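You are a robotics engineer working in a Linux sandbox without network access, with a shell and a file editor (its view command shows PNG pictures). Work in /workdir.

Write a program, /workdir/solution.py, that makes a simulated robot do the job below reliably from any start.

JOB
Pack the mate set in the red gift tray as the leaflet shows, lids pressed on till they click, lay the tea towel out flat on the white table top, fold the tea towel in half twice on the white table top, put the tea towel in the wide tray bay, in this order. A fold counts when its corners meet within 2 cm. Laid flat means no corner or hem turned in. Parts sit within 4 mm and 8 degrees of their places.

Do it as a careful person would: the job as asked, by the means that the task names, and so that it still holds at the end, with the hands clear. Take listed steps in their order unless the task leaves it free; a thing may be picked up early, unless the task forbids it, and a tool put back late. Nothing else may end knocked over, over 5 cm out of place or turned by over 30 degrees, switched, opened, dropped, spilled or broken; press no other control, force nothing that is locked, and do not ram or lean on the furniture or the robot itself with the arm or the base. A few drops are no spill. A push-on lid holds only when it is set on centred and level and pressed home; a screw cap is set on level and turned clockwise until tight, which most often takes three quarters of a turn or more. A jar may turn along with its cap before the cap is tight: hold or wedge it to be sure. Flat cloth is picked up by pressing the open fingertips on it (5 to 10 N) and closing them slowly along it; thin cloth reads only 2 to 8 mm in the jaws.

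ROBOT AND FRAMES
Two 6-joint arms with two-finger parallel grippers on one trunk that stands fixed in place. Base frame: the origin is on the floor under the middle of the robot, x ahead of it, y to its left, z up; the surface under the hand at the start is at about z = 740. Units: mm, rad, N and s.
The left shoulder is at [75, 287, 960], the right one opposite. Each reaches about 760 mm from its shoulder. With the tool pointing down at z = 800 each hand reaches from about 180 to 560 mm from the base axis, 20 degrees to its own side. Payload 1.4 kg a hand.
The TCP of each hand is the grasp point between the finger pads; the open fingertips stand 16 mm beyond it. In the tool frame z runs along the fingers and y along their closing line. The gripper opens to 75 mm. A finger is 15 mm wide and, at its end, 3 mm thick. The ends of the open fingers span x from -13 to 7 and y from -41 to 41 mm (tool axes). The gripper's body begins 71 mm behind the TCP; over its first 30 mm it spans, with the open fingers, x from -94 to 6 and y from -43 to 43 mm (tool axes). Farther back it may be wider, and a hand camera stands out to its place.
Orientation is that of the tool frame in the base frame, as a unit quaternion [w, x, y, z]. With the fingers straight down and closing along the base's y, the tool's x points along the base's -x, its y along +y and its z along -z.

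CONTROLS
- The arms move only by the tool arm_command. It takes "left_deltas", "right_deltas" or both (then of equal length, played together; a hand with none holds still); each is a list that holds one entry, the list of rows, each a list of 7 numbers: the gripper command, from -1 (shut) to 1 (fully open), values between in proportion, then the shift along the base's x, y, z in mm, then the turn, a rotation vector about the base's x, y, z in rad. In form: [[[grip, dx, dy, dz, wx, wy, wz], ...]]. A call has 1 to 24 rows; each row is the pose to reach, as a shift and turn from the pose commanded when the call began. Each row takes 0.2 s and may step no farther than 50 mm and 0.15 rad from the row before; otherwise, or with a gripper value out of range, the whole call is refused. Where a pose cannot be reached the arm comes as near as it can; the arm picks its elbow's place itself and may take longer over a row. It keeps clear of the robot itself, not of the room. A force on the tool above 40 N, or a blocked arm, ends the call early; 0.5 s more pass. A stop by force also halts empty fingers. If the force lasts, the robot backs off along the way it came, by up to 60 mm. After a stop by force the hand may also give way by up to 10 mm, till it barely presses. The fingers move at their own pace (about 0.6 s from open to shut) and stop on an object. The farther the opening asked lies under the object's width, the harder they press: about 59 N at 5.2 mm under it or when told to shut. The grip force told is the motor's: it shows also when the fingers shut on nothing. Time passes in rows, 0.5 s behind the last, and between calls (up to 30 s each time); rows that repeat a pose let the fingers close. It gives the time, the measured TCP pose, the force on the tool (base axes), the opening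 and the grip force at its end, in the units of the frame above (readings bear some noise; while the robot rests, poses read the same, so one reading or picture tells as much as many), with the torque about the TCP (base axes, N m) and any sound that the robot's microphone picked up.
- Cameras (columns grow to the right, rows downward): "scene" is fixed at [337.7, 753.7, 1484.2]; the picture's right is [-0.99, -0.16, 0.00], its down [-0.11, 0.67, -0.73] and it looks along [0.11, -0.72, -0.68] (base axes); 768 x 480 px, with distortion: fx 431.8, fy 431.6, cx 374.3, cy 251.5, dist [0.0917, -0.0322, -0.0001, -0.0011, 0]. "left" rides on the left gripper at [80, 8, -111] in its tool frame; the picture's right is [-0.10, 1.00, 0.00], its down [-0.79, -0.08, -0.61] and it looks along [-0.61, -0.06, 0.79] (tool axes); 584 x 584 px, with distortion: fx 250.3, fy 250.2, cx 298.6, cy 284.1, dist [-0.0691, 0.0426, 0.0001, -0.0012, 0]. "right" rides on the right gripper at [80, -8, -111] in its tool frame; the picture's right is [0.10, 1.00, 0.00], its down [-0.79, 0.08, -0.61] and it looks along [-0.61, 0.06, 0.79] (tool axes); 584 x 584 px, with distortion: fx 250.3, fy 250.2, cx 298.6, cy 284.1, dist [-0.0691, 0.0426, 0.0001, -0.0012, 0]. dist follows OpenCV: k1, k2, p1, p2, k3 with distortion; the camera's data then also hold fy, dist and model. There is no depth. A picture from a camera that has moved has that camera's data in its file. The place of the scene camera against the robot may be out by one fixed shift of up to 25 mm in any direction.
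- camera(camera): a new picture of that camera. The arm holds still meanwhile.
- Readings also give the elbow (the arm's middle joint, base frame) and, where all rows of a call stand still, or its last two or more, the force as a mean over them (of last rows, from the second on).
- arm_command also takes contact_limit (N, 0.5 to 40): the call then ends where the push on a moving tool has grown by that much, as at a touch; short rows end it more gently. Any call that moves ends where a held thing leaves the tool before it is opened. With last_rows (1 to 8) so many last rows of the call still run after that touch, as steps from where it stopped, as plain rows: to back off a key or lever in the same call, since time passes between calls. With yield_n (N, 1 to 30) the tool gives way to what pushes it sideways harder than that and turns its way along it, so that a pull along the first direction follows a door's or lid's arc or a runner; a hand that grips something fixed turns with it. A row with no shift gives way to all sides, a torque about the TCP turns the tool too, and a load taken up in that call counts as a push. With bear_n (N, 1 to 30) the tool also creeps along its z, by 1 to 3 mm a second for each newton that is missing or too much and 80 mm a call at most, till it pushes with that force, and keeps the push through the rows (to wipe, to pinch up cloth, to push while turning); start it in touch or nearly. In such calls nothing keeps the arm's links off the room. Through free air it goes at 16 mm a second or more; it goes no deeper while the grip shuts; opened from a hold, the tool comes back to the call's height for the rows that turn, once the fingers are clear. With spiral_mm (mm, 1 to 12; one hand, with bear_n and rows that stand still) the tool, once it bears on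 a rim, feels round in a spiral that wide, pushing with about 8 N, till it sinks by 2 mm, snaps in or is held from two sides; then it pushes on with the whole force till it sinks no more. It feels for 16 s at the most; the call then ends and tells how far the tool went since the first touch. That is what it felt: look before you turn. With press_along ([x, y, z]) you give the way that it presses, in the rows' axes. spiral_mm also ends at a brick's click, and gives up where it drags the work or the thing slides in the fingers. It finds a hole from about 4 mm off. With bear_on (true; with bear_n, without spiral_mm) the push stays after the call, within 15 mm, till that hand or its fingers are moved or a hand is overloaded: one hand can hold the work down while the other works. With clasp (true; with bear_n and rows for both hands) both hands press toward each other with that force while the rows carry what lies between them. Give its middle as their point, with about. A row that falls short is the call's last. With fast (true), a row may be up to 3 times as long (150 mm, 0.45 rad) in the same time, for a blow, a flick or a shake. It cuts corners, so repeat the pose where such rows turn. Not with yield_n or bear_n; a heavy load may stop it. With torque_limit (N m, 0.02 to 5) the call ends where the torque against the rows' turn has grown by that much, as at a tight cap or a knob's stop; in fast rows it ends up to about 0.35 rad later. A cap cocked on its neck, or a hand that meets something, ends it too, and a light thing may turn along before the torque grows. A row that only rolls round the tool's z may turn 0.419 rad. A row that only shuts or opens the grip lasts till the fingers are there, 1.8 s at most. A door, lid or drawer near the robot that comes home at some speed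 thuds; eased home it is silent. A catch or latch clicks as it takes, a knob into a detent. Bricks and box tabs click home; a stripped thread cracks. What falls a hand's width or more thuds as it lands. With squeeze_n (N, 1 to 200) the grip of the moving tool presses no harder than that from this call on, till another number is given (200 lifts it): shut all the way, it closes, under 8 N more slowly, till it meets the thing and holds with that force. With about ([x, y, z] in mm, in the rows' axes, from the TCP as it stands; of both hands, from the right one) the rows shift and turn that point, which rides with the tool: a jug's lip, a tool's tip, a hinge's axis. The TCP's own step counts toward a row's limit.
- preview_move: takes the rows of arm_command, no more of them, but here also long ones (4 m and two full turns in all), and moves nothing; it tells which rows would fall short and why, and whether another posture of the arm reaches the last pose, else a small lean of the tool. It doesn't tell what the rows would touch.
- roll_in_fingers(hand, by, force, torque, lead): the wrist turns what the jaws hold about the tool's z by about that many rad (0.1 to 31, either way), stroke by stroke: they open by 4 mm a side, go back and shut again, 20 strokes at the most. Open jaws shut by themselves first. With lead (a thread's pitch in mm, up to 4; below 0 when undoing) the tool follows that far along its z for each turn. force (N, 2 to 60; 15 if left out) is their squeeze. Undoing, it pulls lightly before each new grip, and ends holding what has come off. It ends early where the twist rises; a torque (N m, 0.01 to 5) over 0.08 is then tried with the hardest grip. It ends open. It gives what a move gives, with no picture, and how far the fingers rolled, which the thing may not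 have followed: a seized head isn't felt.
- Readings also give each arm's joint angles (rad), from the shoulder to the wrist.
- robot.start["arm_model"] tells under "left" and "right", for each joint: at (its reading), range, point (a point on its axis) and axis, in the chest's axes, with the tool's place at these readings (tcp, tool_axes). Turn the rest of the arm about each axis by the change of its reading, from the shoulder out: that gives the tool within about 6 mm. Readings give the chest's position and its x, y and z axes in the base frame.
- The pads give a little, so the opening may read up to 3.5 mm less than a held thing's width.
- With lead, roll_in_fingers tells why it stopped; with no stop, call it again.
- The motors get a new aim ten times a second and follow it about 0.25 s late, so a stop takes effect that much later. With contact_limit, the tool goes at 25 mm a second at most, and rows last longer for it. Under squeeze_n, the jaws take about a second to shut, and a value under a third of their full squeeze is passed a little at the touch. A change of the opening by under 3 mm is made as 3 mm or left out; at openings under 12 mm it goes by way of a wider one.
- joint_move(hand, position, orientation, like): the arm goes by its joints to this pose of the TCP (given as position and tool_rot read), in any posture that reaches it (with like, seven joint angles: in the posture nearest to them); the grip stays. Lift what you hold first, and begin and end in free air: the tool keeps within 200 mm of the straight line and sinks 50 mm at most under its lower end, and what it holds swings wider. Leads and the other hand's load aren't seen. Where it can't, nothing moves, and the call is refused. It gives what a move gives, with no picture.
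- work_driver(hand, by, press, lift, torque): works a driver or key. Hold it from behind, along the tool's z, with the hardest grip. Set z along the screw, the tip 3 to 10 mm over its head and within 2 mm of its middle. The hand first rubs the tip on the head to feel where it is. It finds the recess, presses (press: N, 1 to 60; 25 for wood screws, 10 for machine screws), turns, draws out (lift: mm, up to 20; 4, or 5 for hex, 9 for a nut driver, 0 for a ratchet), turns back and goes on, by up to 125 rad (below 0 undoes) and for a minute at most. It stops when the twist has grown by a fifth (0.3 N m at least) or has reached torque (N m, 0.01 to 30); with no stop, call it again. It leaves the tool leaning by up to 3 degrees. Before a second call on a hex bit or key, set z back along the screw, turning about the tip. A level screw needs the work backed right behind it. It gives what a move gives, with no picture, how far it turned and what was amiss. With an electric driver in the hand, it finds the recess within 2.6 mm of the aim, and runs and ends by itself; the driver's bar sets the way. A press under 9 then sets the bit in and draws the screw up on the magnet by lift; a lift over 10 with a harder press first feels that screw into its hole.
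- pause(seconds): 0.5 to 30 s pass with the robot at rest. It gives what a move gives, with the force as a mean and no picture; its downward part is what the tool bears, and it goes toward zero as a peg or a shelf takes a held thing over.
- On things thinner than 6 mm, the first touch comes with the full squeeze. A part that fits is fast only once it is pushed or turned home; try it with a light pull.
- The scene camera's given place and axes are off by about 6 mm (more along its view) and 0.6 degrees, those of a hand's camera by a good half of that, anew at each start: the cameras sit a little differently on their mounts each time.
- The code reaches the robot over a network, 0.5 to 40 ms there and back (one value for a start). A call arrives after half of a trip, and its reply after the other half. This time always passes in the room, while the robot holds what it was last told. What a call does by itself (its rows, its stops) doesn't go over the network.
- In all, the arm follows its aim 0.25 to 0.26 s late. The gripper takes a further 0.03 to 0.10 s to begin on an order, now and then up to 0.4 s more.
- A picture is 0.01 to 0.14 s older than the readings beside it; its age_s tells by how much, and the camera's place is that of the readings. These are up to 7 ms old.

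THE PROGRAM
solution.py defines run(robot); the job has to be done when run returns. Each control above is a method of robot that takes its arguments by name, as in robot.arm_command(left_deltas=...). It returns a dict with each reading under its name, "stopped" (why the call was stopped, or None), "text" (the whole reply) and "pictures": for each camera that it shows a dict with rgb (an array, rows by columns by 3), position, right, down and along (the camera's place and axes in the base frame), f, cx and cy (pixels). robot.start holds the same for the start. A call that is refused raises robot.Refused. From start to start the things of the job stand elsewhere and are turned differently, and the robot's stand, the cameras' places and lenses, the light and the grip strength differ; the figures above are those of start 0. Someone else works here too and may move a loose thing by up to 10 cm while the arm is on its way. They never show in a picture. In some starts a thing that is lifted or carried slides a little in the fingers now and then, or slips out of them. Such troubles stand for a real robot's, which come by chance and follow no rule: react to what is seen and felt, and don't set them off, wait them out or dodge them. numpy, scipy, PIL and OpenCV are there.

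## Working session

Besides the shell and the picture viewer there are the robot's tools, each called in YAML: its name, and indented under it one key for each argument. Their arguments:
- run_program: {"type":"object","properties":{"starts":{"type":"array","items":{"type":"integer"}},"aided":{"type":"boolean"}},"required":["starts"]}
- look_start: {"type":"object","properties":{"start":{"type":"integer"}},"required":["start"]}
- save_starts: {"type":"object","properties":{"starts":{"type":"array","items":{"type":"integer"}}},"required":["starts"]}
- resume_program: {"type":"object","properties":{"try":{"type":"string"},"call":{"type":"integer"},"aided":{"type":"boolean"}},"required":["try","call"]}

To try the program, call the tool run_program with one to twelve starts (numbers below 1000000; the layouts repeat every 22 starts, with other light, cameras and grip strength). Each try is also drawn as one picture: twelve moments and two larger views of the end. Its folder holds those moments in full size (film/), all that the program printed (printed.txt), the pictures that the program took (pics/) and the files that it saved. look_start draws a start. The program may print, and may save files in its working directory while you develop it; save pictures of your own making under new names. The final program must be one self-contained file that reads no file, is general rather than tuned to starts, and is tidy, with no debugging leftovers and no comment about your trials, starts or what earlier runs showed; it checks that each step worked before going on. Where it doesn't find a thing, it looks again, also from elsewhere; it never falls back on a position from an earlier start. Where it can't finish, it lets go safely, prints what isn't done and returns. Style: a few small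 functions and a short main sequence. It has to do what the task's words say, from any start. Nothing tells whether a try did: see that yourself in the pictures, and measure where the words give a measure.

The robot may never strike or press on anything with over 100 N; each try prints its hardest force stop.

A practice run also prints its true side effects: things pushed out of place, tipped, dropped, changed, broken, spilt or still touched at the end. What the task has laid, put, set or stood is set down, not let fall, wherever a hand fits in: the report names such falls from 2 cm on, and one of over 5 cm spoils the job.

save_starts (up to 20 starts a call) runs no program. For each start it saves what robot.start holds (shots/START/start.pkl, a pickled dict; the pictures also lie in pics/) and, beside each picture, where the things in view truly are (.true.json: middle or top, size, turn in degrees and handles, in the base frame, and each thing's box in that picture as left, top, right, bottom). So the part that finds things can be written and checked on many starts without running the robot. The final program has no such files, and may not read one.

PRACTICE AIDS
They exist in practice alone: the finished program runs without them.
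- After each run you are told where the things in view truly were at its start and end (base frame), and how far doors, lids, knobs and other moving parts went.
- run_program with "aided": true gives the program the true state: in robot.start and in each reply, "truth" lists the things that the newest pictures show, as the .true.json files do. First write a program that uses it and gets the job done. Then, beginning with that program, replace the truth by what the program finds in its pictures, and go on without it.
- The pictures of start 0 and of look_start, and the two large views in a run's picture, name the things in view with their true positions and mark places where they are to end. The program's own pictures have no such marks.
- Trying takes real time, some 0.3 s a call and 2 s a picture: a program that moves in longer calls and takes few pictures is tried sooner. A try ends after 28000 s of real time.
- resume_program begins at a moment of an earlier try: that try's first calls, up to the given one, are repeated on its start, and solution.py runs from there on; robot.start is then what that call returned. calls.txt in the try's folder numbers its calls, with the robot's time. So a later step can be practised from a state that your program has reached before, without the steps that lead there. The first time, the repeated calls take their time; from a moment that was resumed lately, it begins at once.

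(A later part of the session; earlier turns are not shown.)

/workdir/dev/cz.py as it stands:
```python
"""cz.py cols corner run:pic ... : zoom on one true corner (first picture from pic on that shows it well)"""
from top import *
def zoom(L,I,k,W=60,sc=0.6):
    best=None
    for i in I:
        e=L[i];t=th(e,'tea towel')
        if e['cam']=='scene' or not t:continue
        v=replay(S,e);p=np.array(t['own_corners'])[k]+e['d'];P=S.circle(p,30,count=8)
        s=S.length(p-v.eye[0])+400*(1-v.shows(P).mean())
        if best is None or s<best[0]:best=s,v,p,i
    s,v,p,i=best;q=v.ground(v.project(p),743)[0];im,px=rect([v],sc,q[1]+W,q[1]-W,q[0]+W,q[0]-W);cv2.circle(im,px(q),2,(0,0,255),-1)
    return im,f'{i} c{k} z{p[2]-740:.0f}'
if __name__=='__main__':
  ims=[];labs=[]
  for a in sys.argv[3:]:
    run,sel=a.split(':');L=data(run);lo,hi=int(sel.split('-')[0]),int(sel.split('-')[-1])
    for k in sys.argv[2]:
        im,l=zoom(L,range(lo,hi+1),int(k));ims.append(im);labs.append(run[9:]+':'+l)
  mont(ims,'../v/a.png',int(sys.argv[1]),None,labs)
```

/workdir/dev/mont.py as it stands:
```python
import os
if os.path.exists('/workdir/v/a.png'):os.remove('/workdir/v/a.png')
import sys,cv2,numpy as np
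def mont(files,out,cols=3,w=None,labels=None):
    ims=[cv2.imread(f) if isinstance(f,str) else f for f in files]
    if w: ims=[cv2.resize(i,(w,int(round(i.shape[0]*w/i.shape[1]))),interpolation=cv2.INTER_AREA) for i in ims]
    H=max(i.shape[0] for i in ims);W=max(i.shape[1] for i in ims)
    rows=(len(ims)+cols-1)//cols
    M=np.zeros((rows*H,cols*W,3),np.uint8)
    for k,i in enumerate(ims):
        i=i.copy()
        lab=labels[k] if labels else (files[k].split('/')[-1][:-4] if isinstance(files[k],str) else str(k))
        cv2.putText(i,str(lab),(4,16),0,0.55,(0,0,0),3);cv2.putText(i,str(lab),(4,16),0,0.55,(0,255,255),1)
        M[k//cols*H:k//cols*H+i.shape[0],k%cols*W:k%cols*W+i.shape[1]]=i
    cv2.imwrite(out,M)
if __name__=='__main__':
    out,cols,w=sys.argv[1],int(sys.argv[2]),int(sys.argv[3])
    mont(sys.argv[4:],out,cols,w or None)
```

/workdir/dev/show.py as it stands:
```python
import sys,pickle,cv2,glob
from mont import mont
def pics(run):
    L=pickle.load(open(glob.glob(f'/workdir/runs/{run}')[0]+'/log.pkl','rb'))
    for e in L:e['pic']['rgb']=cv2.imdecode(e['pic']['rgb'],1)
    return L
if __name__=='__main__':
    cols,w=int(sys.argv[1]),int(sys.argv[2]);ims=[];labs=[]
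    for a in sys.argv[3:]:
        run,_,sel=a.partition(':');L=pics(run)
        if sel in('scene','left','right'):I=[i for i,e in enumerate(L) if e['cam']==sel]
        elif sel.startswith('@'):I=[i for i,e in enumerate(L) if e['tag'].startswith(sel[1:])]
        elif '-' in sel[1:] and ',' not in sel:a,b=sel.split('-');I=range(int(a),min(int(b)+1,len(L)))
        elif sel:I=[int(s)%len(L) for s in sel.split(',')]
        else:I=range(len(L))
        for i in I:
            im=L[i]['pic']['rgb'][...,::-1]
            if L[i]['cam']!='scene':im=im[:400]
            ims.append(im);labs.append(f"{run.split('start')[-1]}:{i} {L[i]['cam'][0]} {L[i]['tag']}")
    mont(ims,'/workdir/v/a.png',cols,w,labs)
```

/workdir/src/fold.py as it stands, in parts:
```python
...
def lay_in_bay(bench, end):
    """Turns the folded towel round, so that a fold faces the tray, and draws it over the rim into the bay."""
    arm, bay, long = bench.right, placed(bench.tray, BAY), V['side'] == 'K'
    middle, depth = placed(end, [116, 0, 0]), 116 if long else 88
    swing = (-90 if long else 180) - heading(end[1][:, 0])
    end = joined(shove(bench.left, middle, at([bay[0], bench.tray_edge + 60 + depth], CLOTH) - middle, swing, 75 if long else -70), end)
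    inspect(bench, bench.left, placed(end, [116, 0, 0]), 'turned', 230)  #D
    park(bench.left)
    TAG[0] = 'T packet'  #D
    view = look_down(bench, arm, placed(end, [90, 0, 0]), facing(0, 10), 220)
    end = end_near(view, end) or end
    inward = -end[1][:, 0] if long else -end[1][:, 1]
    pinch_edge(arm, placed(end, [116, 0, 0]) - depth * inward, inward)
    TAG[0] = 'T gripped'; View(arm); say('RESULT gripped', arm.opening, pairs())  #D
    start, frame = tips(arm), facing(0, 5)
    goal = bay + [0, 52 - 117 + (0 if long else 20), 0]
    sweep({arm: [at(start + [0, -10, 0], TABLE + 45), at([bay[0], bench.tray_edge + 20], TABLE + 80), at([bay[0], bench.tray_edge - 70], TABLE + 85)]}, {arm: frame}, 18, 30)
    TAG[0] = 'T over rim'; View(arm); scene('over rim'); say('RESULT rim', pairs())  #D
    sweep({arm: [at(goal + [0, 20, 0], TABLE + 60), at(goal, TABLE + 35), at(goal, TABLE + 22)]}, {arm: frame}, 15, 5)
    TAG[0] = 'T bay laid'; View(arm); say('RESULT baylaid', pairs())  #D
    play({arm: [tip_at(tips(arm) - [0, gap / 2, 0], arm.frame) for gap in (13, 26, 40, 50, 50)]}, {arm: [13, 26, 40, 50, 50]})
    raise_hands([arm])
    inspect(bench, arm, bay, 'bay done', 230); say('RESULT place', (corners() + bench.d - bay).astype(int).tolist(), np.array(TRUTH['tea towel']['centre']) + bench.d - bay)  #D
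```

View /workdir/v/a.png

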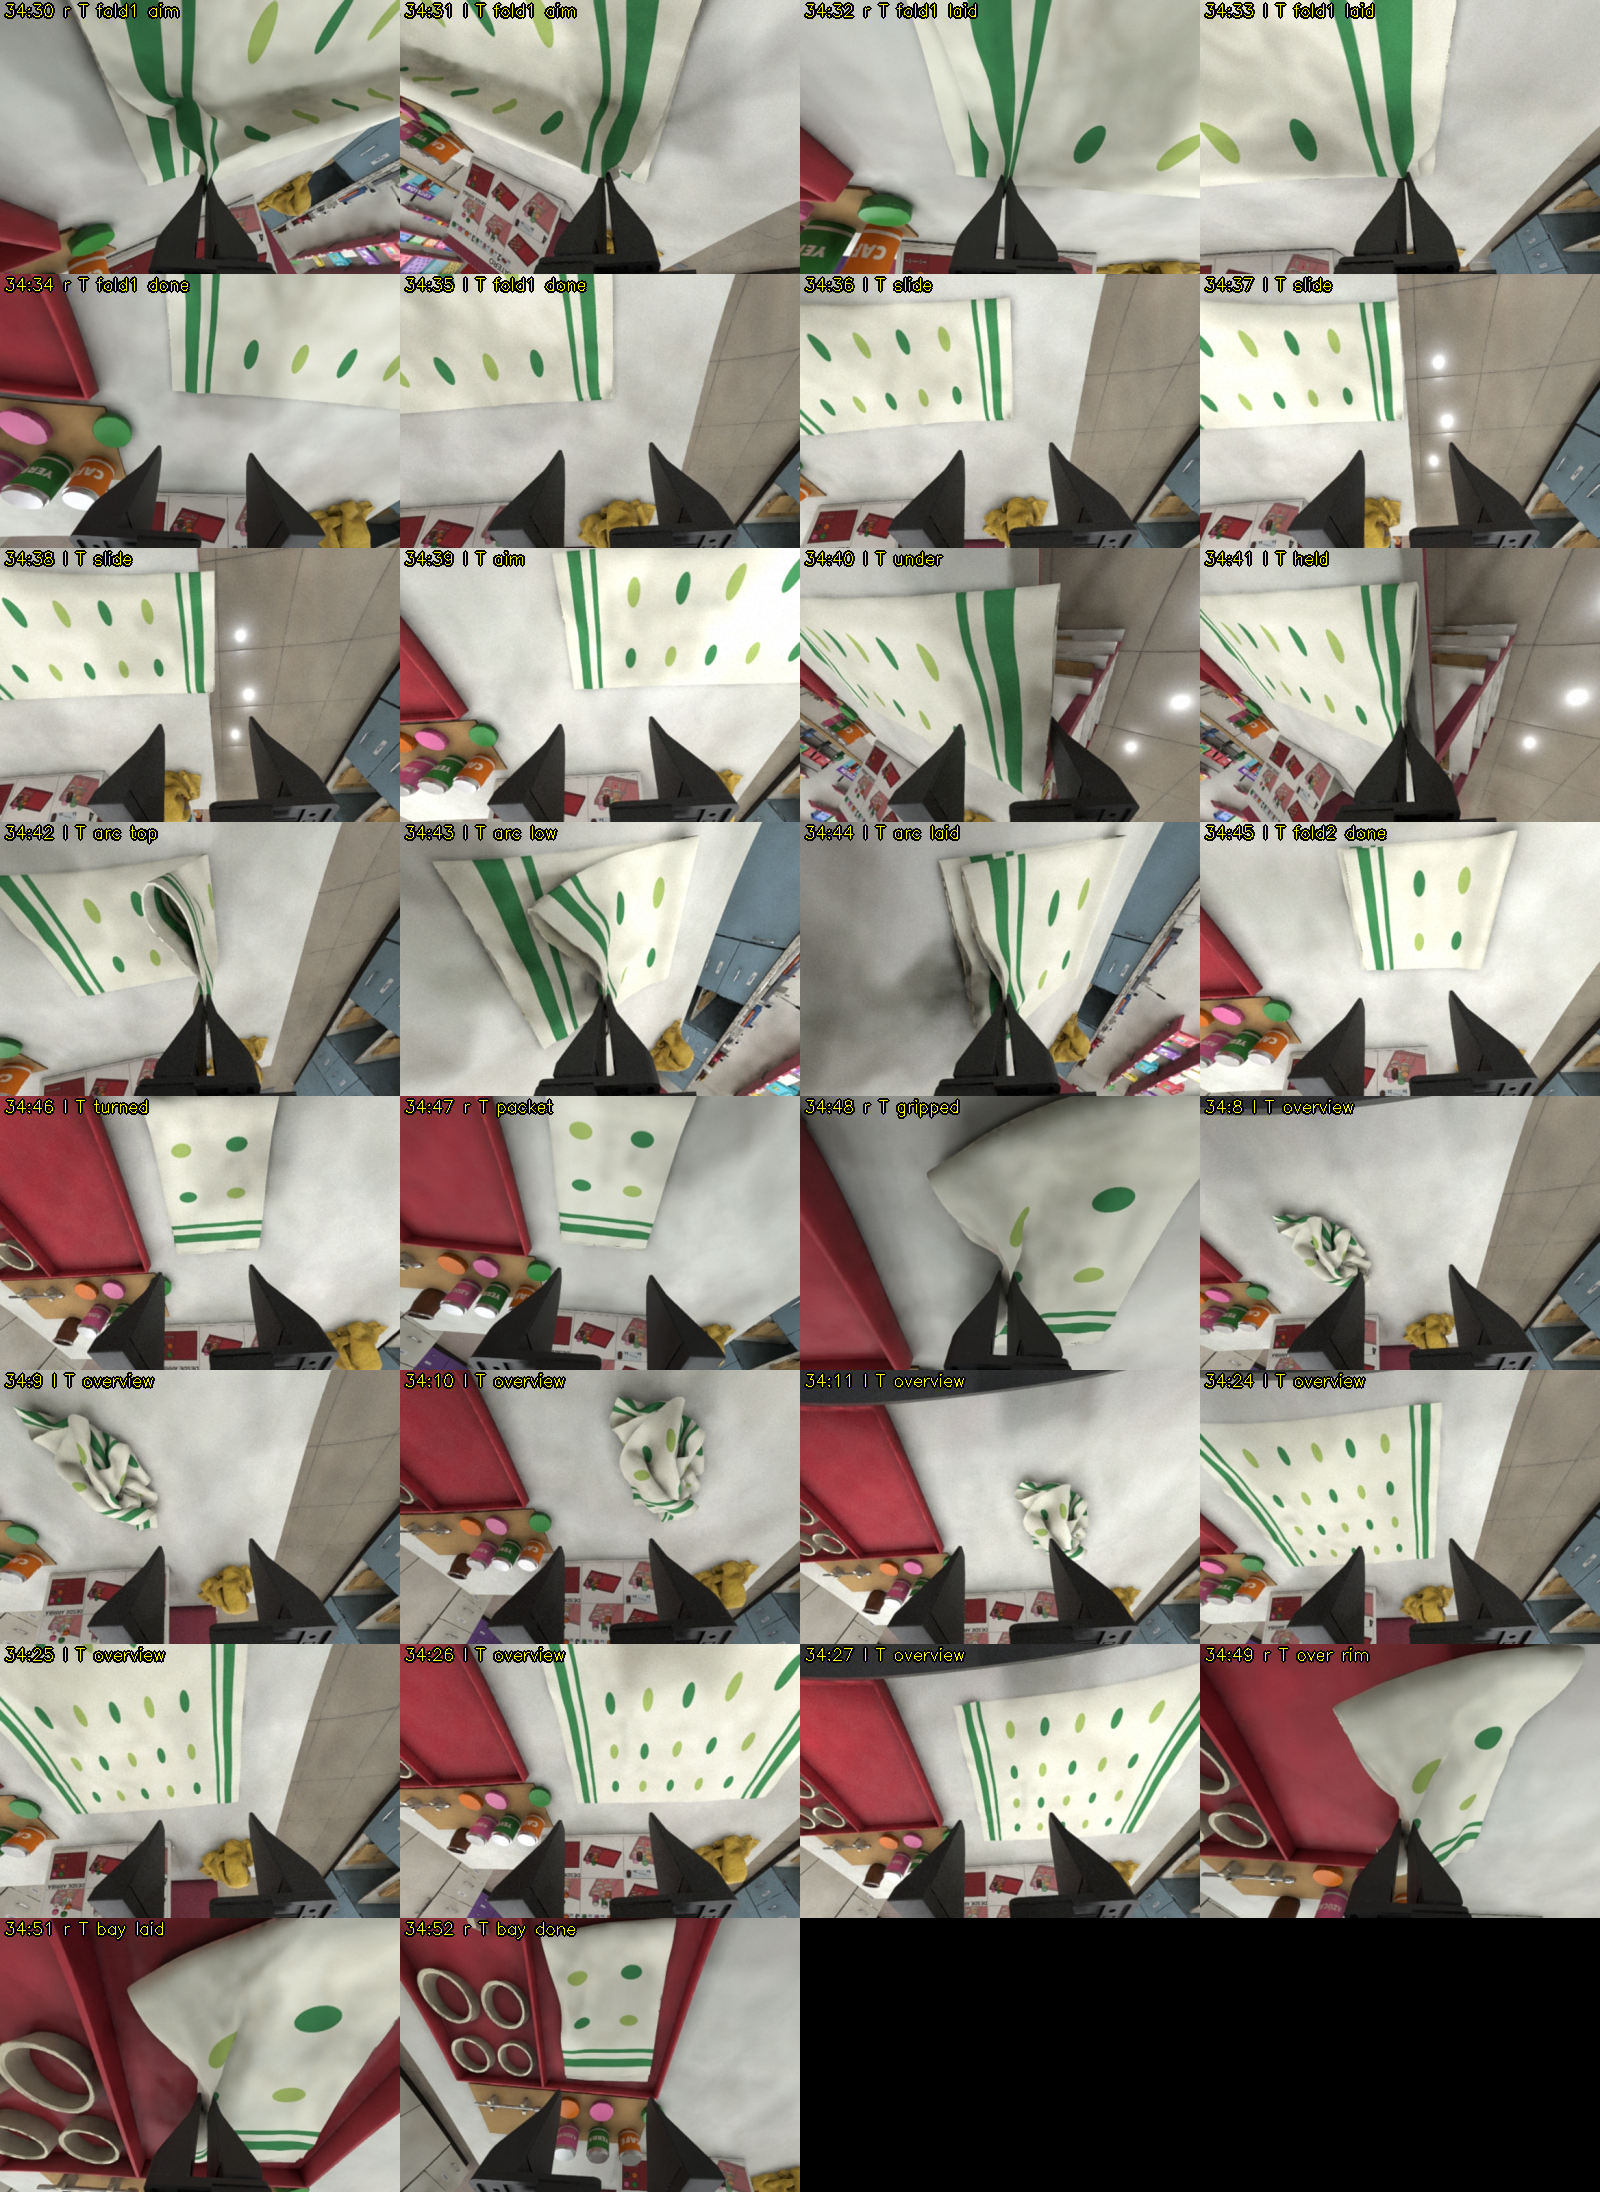

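```bash
cd /workdir; for s in 24 28 29 30 31 32 33 34 35; do echo "== $s $(grep variant runs/048_start$s/log.txt | cut -c40-)"; grep -E '^RESULT (hems|laid|fold1 done|laid2|fold2 done|turned|gripped|baylaid|bay done|place)' runs/048_start$s/log.txt | uniq | cut -c8-110;  grep -E '^RESULT edge' runs/048_start$s/log.txt | tail -1 | cut -c8-; tail -3 runs/048_start$s/log.txt | grep -E '^  t' | tail -1 | cut -c1-20; done; cat dev/ears.py dev/c1.py
```

```text
== 24 e, 'turn': 'A', 'side': 'K', 'inset': 21}
hems [457, 446] [454, 460]
laid 392 03:[-13,-18,12] 12:[3,40,2] 32:[8,469,0] max 469
fold1 done 03:[-7,-15,7] 12:[5,15,5] 32:[8,464,0] max 464 761.0
laid2 03:[-12,-23,4] 12:[6,12,5] 32:[-41,36,3] max 59
fold2 done 03:[-10,-19,7] 12:[6,12,5] 32:[-42,36,6] max 59 772.0
turned 03:[-13,18,5] 12:[8,-10,5] 32:[51,23,6] max 59 773.0
edge 707.0 way 4 03:[-6,-10,5] 12:[7,15,5] 32:[28,476,-1] max 477
== 28 e, 'turn': 'B', 'side': 'N', 'inset': 21}
hems [457, 426] [461, 445]
laid 389 03:[-12,-32,12] 12:[-12,26,2] 32:[-21,469,0] max 469
fold1 done 03:[-10,-1,3] 12:[-13,-1,4] 32:[-23,477,0] max 478 755.0
laid2 03:[-5,-1,-2] 12:[-13,-1,4] 32:[-2,21,6] max 25
fold2 done 03:[-5,-2,-3] 12:[-13,-1,5] 32:[-2,22,6] max 26 766.0
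turned 03:[3,-4,-2] 12:[1,-12,5] 32:[-22,-2,6] max 25 766.0
gripped 2.9 03:[4,-3,-2] 12:[1,-12,5] 32:[-23,-1,6] max 26
baylaid 03:[3,-2,-3] 12:[1,-25,5] 32:[-20,-17,7] max 27
bay done 03:[4,-2,-3] 12:[1,-25,5] 32:[-21,-17,7] max 28 790.0
place [[126, 86, 5], [144, 80, 6], [143, 105, 1], [122, 88, 8]] [17.5 13.   6. ]
edge 704.0 way 4 03:[-8,2,9] 12:[-13,-1,4] 32:[-3,474,-9] max 477
== 29 e, 'turn': 'C', 'side': 'N', 'inset': 21}
hems [478, 416] [468, 445]
laid 377 03:[29,-53,0] 12:[3,14,7] 32:[-28,471,0] max 472
fold1 done 03:[39,-11,0] 12:[2,-8,10] 32:[-26,476,0] max 485 759.0
laid2 03:[33,2,-22] 12:[2,-7,10] 32:[-24,7,27] max 40
fold2 done 03:[36,7,-6] 12:[2,-7,10] 32:[-26,3,8] max 37 775.0
turned 03:[-6,36,-5] 12:[7,3,10] 32:[-4,-25,7] max 37 774.0
gripped 6.2 03:[5,32,-6] 12:[7,3,10] 32:[-14,-22,8] max 33
baylaid 03:[9,31,-4] 12:[8,-7,10] 32:[-5,-58,7] max 59
bay done 03:[9,31,-4] 12:[8,-7,10] 32:[-5,-58,7] max 59 792.0
place [[135, 66, 4], [139, 86, 11], [131, 93, 1], [126, 35, 8]] [11.3  5.1  7. ]
edge 708.0 way 4 03:[37,-11,7] 12:[2,-7,10] 32:[-19,475,-7] max 483
== 30 e, 'turn': 'A', 'side': 'K', 'inset': 15}
hems [458, 445] [463, 461]
laid 381 03:[-7,-34,4] 12:[-4,25,2] 32:[-1,466,3] max 466
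fold1 done 03:[-2,-6,4] 12:[-3,-3,1] 32:[7,477,2] max 480 751.0
laid2 03:[-5,-3,-1] 12:[-4,-3,2] 32:[-21,3,4] max 26
fold2 done 03:[-6,-1,-2] 12:[-3,-3,1] 32:[-20,2,5] max 26 770.0
turned 03:[1,5,-1] 12:[-3,4,1] 32:[4,21,4] max 27 771.0
edge 706.0 way 3 03:[-3,-5,3] 12:[-4,-3,1] 32:[15,474,2] max 477
== 31 e, 'turn': 'B', 'side': 'K', 'inset': 15}
hems [464, 417] [449, 428]
laid 377 03:[6,19,-8] 12:[-18,-44,6] 32:[36,-464,9] max 465
fold1 done 03:[-2,-9,1] 12:[-11,-9,5] 32:[32,-474,4] max 484 760.0
laid2 03:[-2,-8,2] 12:[0,-2,-9] 32:[3,-11,-10] max 21
fold2 done 03:[-2,-8,2] 12:[3,-2,-8] 32:[4,-12,-9] max 21 762.0
turned 03:[-6,6,1] 12:[-3,-2,-8] 32:[-11,-1,-9] max 19 761.0
edge 704.0 way 0 03:[-3,-8,2] 12:[-12,-3,15] 32:[15,-470,18] max 479
== 32 e, 'turn': 'C', 'side': 'K', 'inset': 15}
hems [450, 446] [456, 470]
laid 395 03:[2,-30,13] 12:[0,28,2] 32:[33,471,0] max 472
fold1 done 03:[8,-5,1] 12:[-3,-2,4] 32:[32,474,0] max 477 757.0
laid2 03:[-24,5,-12] 12:[-3,-2,5] 32:[-8,17,15] max 39
fold2 done 03:[-25,5,-12] 12:[-3,-2,5] 32:[-7,17,15] max 39 765.0
turned 03:[10,22,-13] 12:[-2,3,5] 32:[16,6,16] max 38 766.0
edge 703.0 way -1 03:[8,-4,3] 12:[-3,-2,4] 32:[32,471,-8] max 474
== 33 e, 'turn': 'A', 'side': 'N', 'inset': 15}
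hems [444, 440] [445, 451]
laid 376 03:[-11,-32,2] 12:[4,35,1] 32:[5,474,0] max 474
fold1 done 03:[-7,9,2] 12:[5,11,3] 32:[7,479,0] max 488 759.0
laid2 03:[-18,-15,-3] 12:[5,11,3] 32:[-28,9,5] max 54
fold2 done 03:[-18,-16,-4] 12:[5,11,2] 32:[-27,9,4] max 53 769.0
turned 03:[14,-20,-4] 12:[-11,7,2] 32:[-10,-25,4] max 54 769.0
gripped 6.7 03:[12,-20,-5] 12:[-10,7,3] 32:[-10,-25,5] max 53
baylaid 03:[16,-36,-5] 12:[-8,2,4] 32:[-7,-11,5] max 52
bay done 03:[16,-35,-5] 12:[-8,3,4] 32:[-7,-11,5] max 52 774.0
place [[137, 45, 1], [120, 94, 5], [128, 91, 1], [121, 80, 6]] [ 7.8 10.   7. ]
edge 705.0 way 4 03:[-6,8,1] 12:[5,11,3] 32:[8,478,-3] max 486
== 34 e, 'turn': 'B', 'side': 'N', 'inset': 15}
hems [451, 440] [451, 456]
laid 400 03:[-6,-13,7] 12:[1,29,2] 32:[6,467,1] max 467
fold1 done 03:[-7,-5,15] 12:[-1,-1,3] 32:[1,462,0] max 463 756.0
laid2 03:[-3,-5,-7] 12:[0,-1,4] 32:[-3,10,14] max 17
fold2 done 03:[-3,-4,-5] 12:[0,-1,2] 32:[1,11,8] max 14 757.0
turned 03:[5,-3,-5] 12:[1,0,2] 32:[-11,1,8] max 14 757.0
gripped 7.2 03:[8,-1,-4] 12:[1,0,2] 32:[-15,0,7] max 17
baylaid 03:[11,-1,-4] 12:[0,-1,1] 32:[-19,-1,7] max 20
bay done 03:[11,-1,-4] 12:[0,-1,1] 32:[-19,-1,7] max 20 772.0
place [[113, 97, 4], [121, 98, 2], [121, 99, 1], [102, 98, 8]] [11.8  3.   5. ]
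edge 704.0 way 3 03:[-5,-2,14] 12:[0,-1,4] 32:[23,474,-2] max 476
== 35 e, 'turn': 'C', 'side': 'N', 'inset': 15}
hems [442, 430] [445, 446]
laid 379 03:[-3,-35,-4] 12:[-1,32,2] 32:[0,470,5] max 470
fold1 done 03:[-2,-1,2] 12:[0,0,3] 32:[8,477,0] max 477 750.0
laid2 03:[-1,-3,-1] 12:[-1,0,4] 32:[-1,4,16] max 17
fold2 done 03:[-1,-2,-2] 12:[0,0,2] 32:[0,3,6] max 7 756.0
turned 03:[2,0,-2] 12:[0,0,2] 32:[-3,-1,6] max 7 757.0
gripped 6.6 03:[3,0,-2] 12:[0,0,3] 32:[-5,0,6] max 8
baylaid 03:[3,1,-1] 12:[-6,-25,-11] 32:[-9,-29,-8] max 31
bay done 03:[4,1,-1] 12:[-6,-25,-11] 32:[-9,-29,-8] max 31 774.0
place [[112, 90, 6], [111, 93, 4], [117, 118, 15], [108, 89, 7]] [9.1 9.  5. ]
edge 702.0 way 1 03:[-2,0,2] 12:[0,0,3] 32:[17,475,-3] max 475
"""ears.py run : zoom on corner 3 just before the left hand's first pinch and in the next overview"""
from cz import *
ims=[];labs=[]
for run in sys.argv[2:]:
    L=data(run);T=open(f'/workdir/runs/{run}/log.txt').read().split('\n');k=next((k for k,l in enumerate(T) if l.startswith('take_end left')),None)
    if k is None:continue
    i=max(int(l.split()[1]) for l in T[:k] if l.startswith('PIC'));j=next((j for j in range(i,len(L)) if 'overview' in L[j]['tag']),None)
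    for I in([i],range(j,j+4)) if j else([i],):
        im,l=zoom(L,I,3,55,0.7);ims.append(im);labs.append(run[:3]+run[9:]+':'+l+f" {th(L[I[-1]],'tea towel')['lies_open']}")
mont(ims,'../v/a.png',int(sys.argv[1]),None,labs)
from off import *
import re,os
S=load('core','vision','tray')
np.set_printoptions(precision=2)
def frame(run):
    t=open(glob.glob(f'/workdir/runs/{run}')[0]+'/log.txt').read();m=re.search(r'^cal \[([^\]]*)\]',t,re.M)
    if not m:return frame(max(r for r in map(os.path.basename,glob.glob('/workdir/runs/*_'+run.split('_')[1])) if r<run))
    return np.array(m.group(1).split(),float)
N={'green yerba tin':('tin','green'),'pink sugar tin':('tin','pink'),'orange coffee tin':('tin','orange'),'wooden mate cup':('cup','cup'),'green tin lid':('lid','green'),'pink tin lid':('lid','pink'),'orange tin lid':('lid','orange')}
def data(run):
    L=log(run);est=frame(run);t0=next(th(e,'red gift tray') for e in L if th(e,'red gift tray'))['centre']
    for e in L:e['d']=est-S.at(t0,740)
    return L
if __name__=='__main__':
  C={};im=np.full((600,900,3),255,np.uint8)
  for s in(0,3,7,12):
    for e in data(f'008_start{s}')[8:]:
        if not e['tag'].startswith(('survey','hover','near','up','done')):continue
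        v=replay(S,e)
        for t in e['truth']:
            if t['name'] in N and t['tilt']<12:
                c=t['centre']+e['d'];u=S.unit(S.at(v.eye[0]-c,0));k=N[t['name']]
                P=c+np.array([u*27+[0,0,z] for z in(-15,15,20)]) if k[0]!='lid' else S.circle(c+[0,0,8],12,count=6)
                if v.shows(P).all():
                    uv=v.project(P);C.setdefault(k,[]).append([np.median(S.sample(l,uv)) for l in(v.r-v.g,v.g-v.b,v.r)])
            if t['name']=='mate set board':
                P=np.array([t['centre']+e['d']+[-72,y,-12] for y in(-190,-30,60,130)])
                if v.shows(P).all():C.setdefault(('board',),[]).append([np.median(S.sample(l,v.project(P))) for l in(v.r-v.g,v.g-v.b,v.r)])
        sub=(v.free>0)&(np.random.rand(584,584)<.004)
        for a,b,c in zip((v.r-v.g)[sub],(v.g-v.b)[sub],v.raw[sub]):cv2.circle(im,(int(450+a*250),int(430-b*200)),1,tuple(int(x) for x in c[::-1]),-1)
  for k,c in C.items():print(k,len(c),np.percentile(c,[8,50,92],axis=0).T.round(2).tolist())
  for a in np.arange(-1.5,2.1,.5):cv2.line(im,(int(450+a*250),0),(int(450+a*250),600),(200,200,200));cv2.line(im,(0,int(430-a*200)),(900,int(430-a*200)),(200,200,200))
  cv2.imwrite('../v/a.png',im)
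```

```bash
cd /workdir/dev; python3 show.py 6 300 $(for s in 35 28 33 29; do echo 048_start$s:@T\\\ packet; done | sed 's/\\//g; s/T packet/T_packet/') 2>/dev/null; cat > m4.py <<'E'
"""m4.py cols width run,run,.. tag,tag,.."""
import sys
from show import *
cols,w=int(sys.argv[1]),int(sys.argv[2]);ims=[];labs=[]
for run in sys.argv[3].split(','):
    L=pics(run.replace('_','_start'))
    for tag in sys.argv[4].split(','):
        cam=None
        if '/' in tag:tag,cam=tag.split('/')
        I=[i for i,e in enumerate(L) if e['tag'].replace('T ','').startswith(tag) and (e['cam']!='scene')!=(cam=='s') and (cam in(None,'s') or e['cam'][0]==cam)]
        if not I:ims.append(ims[-1]*0 if ims else __import__('numpy').zeros((400,584,3),'uint8'));labs.append('');continue
        e=L[I[-1]];im=e['pic']['rgb'][...,::-1]
        ims.append(im[:400] if e['cam']!='scene' else im);labs.append(f"{run.split('_')[-1]}:{I[-1]} {e['cam'][0]} {e['tag']}")
mont(ims,'/workdir/v/a.png',cols,w,labs)
E
python3 m4.py 5 380 048_35,048_28,048_33,048_29 "packet,gripped,over rim,bay laid,bay done"
```

```text
(no output)
```

View /workdir/v/a.png

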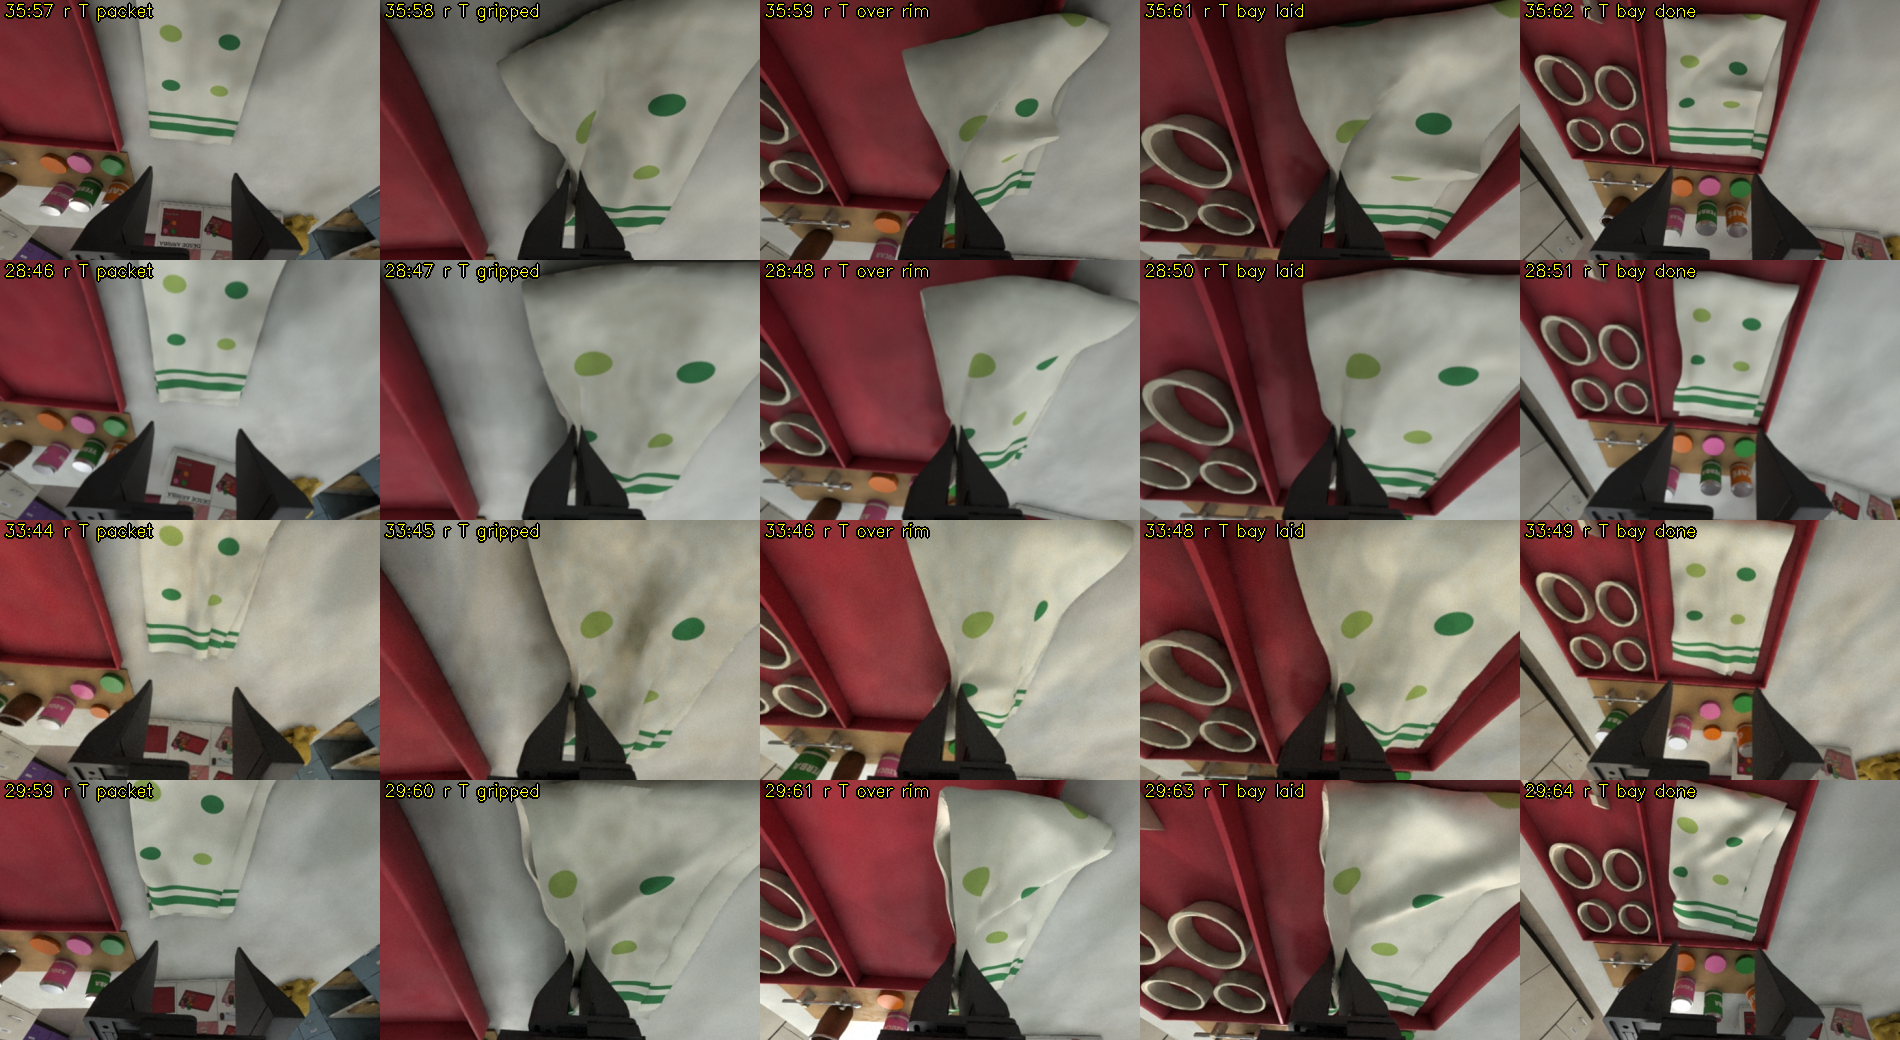

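```bash
cd /workdir; for s in 28 29 33 34 35; do echo "== $s"; grep -E '^RESULT (gripped|rim|baylaid)' runs/048_start$s/log.txt | cut -c8-110; done; sed -n '/T packet/,$p' runs/048_start35/log.txt | cut -c1-170 | head -30; tail -5 runs/048_start35/calls.txt; grep -n 'fold2 done' runs/048_start35/log.txt;  cd dev; python3 m4.py 5 380 048_32,048_33,048_28,048_24 "under,held,arc top,arc low,arc laid"
```

```text
== 28
gripped 2.9 03:[4,-3,-2] 12:[1,-12,5] 32:[-23,-1,6] max 26
rim 03:[4,-3,-2] 12:[0,-18,7] 32:[-22,-11,4] max 25
baylaid 03:[3,-2,-3] 12:[1,-25,5] 32:[-20,-17,7] max 27
== 29
gripped 6.2 03:[5,32,-6] 12:[7,3,10] 32:[-14,-22,8] max 33
rim 03:[9,16,-29] 12:[8,-1,10] 32:[-9,-33,38] max 51
baylaid 03:[9,31,-4] 12:[8,-7,10] 32:[-5,-58,7] max 59
== 33
gripped 6.7 03:[12,-20,-5] 12:[-10,7,3] 32:[-10,-25,5] max 53
rim 03:[15,-20,20] 12:[-10,6,1] 32:[-7,-11,12] max 52
baylaid 03:[16,-36,-5] 12:[-8,2,4] 32:[-7,-11,5] max 52
== 34
gripped 7.2 03:[8,-1,-4] 12:[1,0,2] 32:[-15,0,7] max 17
rim 03:[9,-3,-2] 12:[1,0,2] 32:[-16,2,5] max 17
baylaid 03:[11,-1,-4] 12:[0,-1,1] 32:[-19,-1,7] max 20
== 35
gripped 6.6 03:[3,0,-2] 12:[0,0,3] 32:[-5,0,6] max 8
rim 03:[3,-1,-2] 12:[-2,-28,2] 32:[-6,-29,6] max 30
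baylaid 03:[3,1,-1] 12:[-6,-25,-11] 32:[-9,-29,-8] max 31
PIC 57 right T packet [[431, 62, 745], [432, 63, 743], [432, 63, 741], [429, 62, 747]] 0.26 757.0
RESULT end [431.7 -17.5 742. ] 179 width 174 prior [430.7 -18.7] 179
  t382.8 r947 r n7 [314.7 -90.2 780.9] e [-0.   0.2 -3.7] [-0.2 -0.1 -0.1] F [0.  0.9 1. ] op 66.0  
  t384.6 r950 r n6 [314.7 -90.2 757.9] e [ 0.4 -1.7  0.5] [-0.6 -0.4  0.3] F [-0.5  1.5  7.3] op 65.7  
floor [2.5]
  t388.9 r963 r n19 [315.1 -57.2 758.4] e [ -0.  -18.6   0.4] [-4.7 -0.2  0.5] F [-0.9 -4.3 12.1] op 8.6  
  t390.4 r967 r n5 [315.1 -57.2 770.4] e [-0.1 -1.   3.1] [-0.4  0.2  0.4] F [ 0.4  0.2 -0.5] op 6.6  
held [(6.6, 13.9)]
PIC 58 right T gripped [[420, 67, 745], [422, 67, 744], [422, 67, 741], [417, 67, 747]] 0.22 780.0
RESULT gripped 6.6 03:[3,0,-2] 12:[0,0,3] 32:[-5,0,6] max 8
  t394.0 r978 r n15 [ 321.8 -244.3  841.5] e [2.1 2.1 2.8] [ 0.3 -0.3  0.3] F [2.1 1.5 0.5] op 6.6  
PIC 59 right T over rim [[423, -129, 745], [424, -128, 743], [426, -100, 741], [420, -129, 747]] 0.21 852.0
PIC 60 scene over rim [[423, -130, 745], [424, -128, 743], [426, -100, 741], [420, -129, 747]] 0.21 852.0
RESULT rim 03:[3,-1,-2] 12:[-2,-28,2] 32:[-6,-29,6] max 30
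  t396.8 r988 r n11 [ 321.8 -342.3  778.5] e [-1.7 -0.4  0.4] [-0.5  0.3  0. ] F [0.1 1.1 1.9] op 6.6  
PIC 61 right T bay laid [[421, -211, 751], [421, -208, 749], [427, -183, 760], [418, -212, 752]] 0.25 787.0
RESULT baylaid 03:[3,1,-1] 12:[-6,-25,-11] 32:[-9,-29,-8] max 31
  t398.3 r994 r n5 [ 319.5 -368.   779.1] e [ 0.7 -1.1 -0.9] [-0.2  0.5 -0.4] F [-2.4  1.1  0.6] op 49.8  
  t400.4 r995 r n8 [ 320.3 -369.1  908.2] e [-0.3  0.1 -2. ] [ 0.1 -0.   0.2] F [-1.2  0.4 -2.4] op 49.8  
  t401.7 r996 r n4 [ 351.2 -297.3  972. ] e [-0.7  1.9 -0.4] [ 0.  -0.   0.1] F [-2.4 -0.7 -1.8] op 74.9  
PIC 62 right T bay done [[422, -211, 751], [421, -208, 749], [427, -183, 760], [418, -212, 752]] 0.27 774.0
RESULT bay done 03:[4,1,-1] 12:[-6,-25,-11] 32:[-9,-29,-8] max 31 774.0
RESULT place [[112, 90, 6], [111, 93, 4], [117, 118, 15], [108, 89, 7]] [9.1 9.  5. ]
PIC 63 scene end [[422, -211, 751], [421, -208, 749], [427, -183, 760], [418, -212, 752]] 0.27 774.0
241 398.3 s arm_command
242 400.4 s arm_command
243 401.7 s arm_command
244 401.7 s camera
245 401.8 s camera
367:PIC 55 left T fold2 done [[429, 64, 745], [430, 63, 743], [430, 63, 741], [430, 66, 747]] 0.26 756.0
368:RESULT fold2 done 03:[-1,-2,-2] 12:[0,0,2] 32:[0,3,6] max 7 756.0
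```

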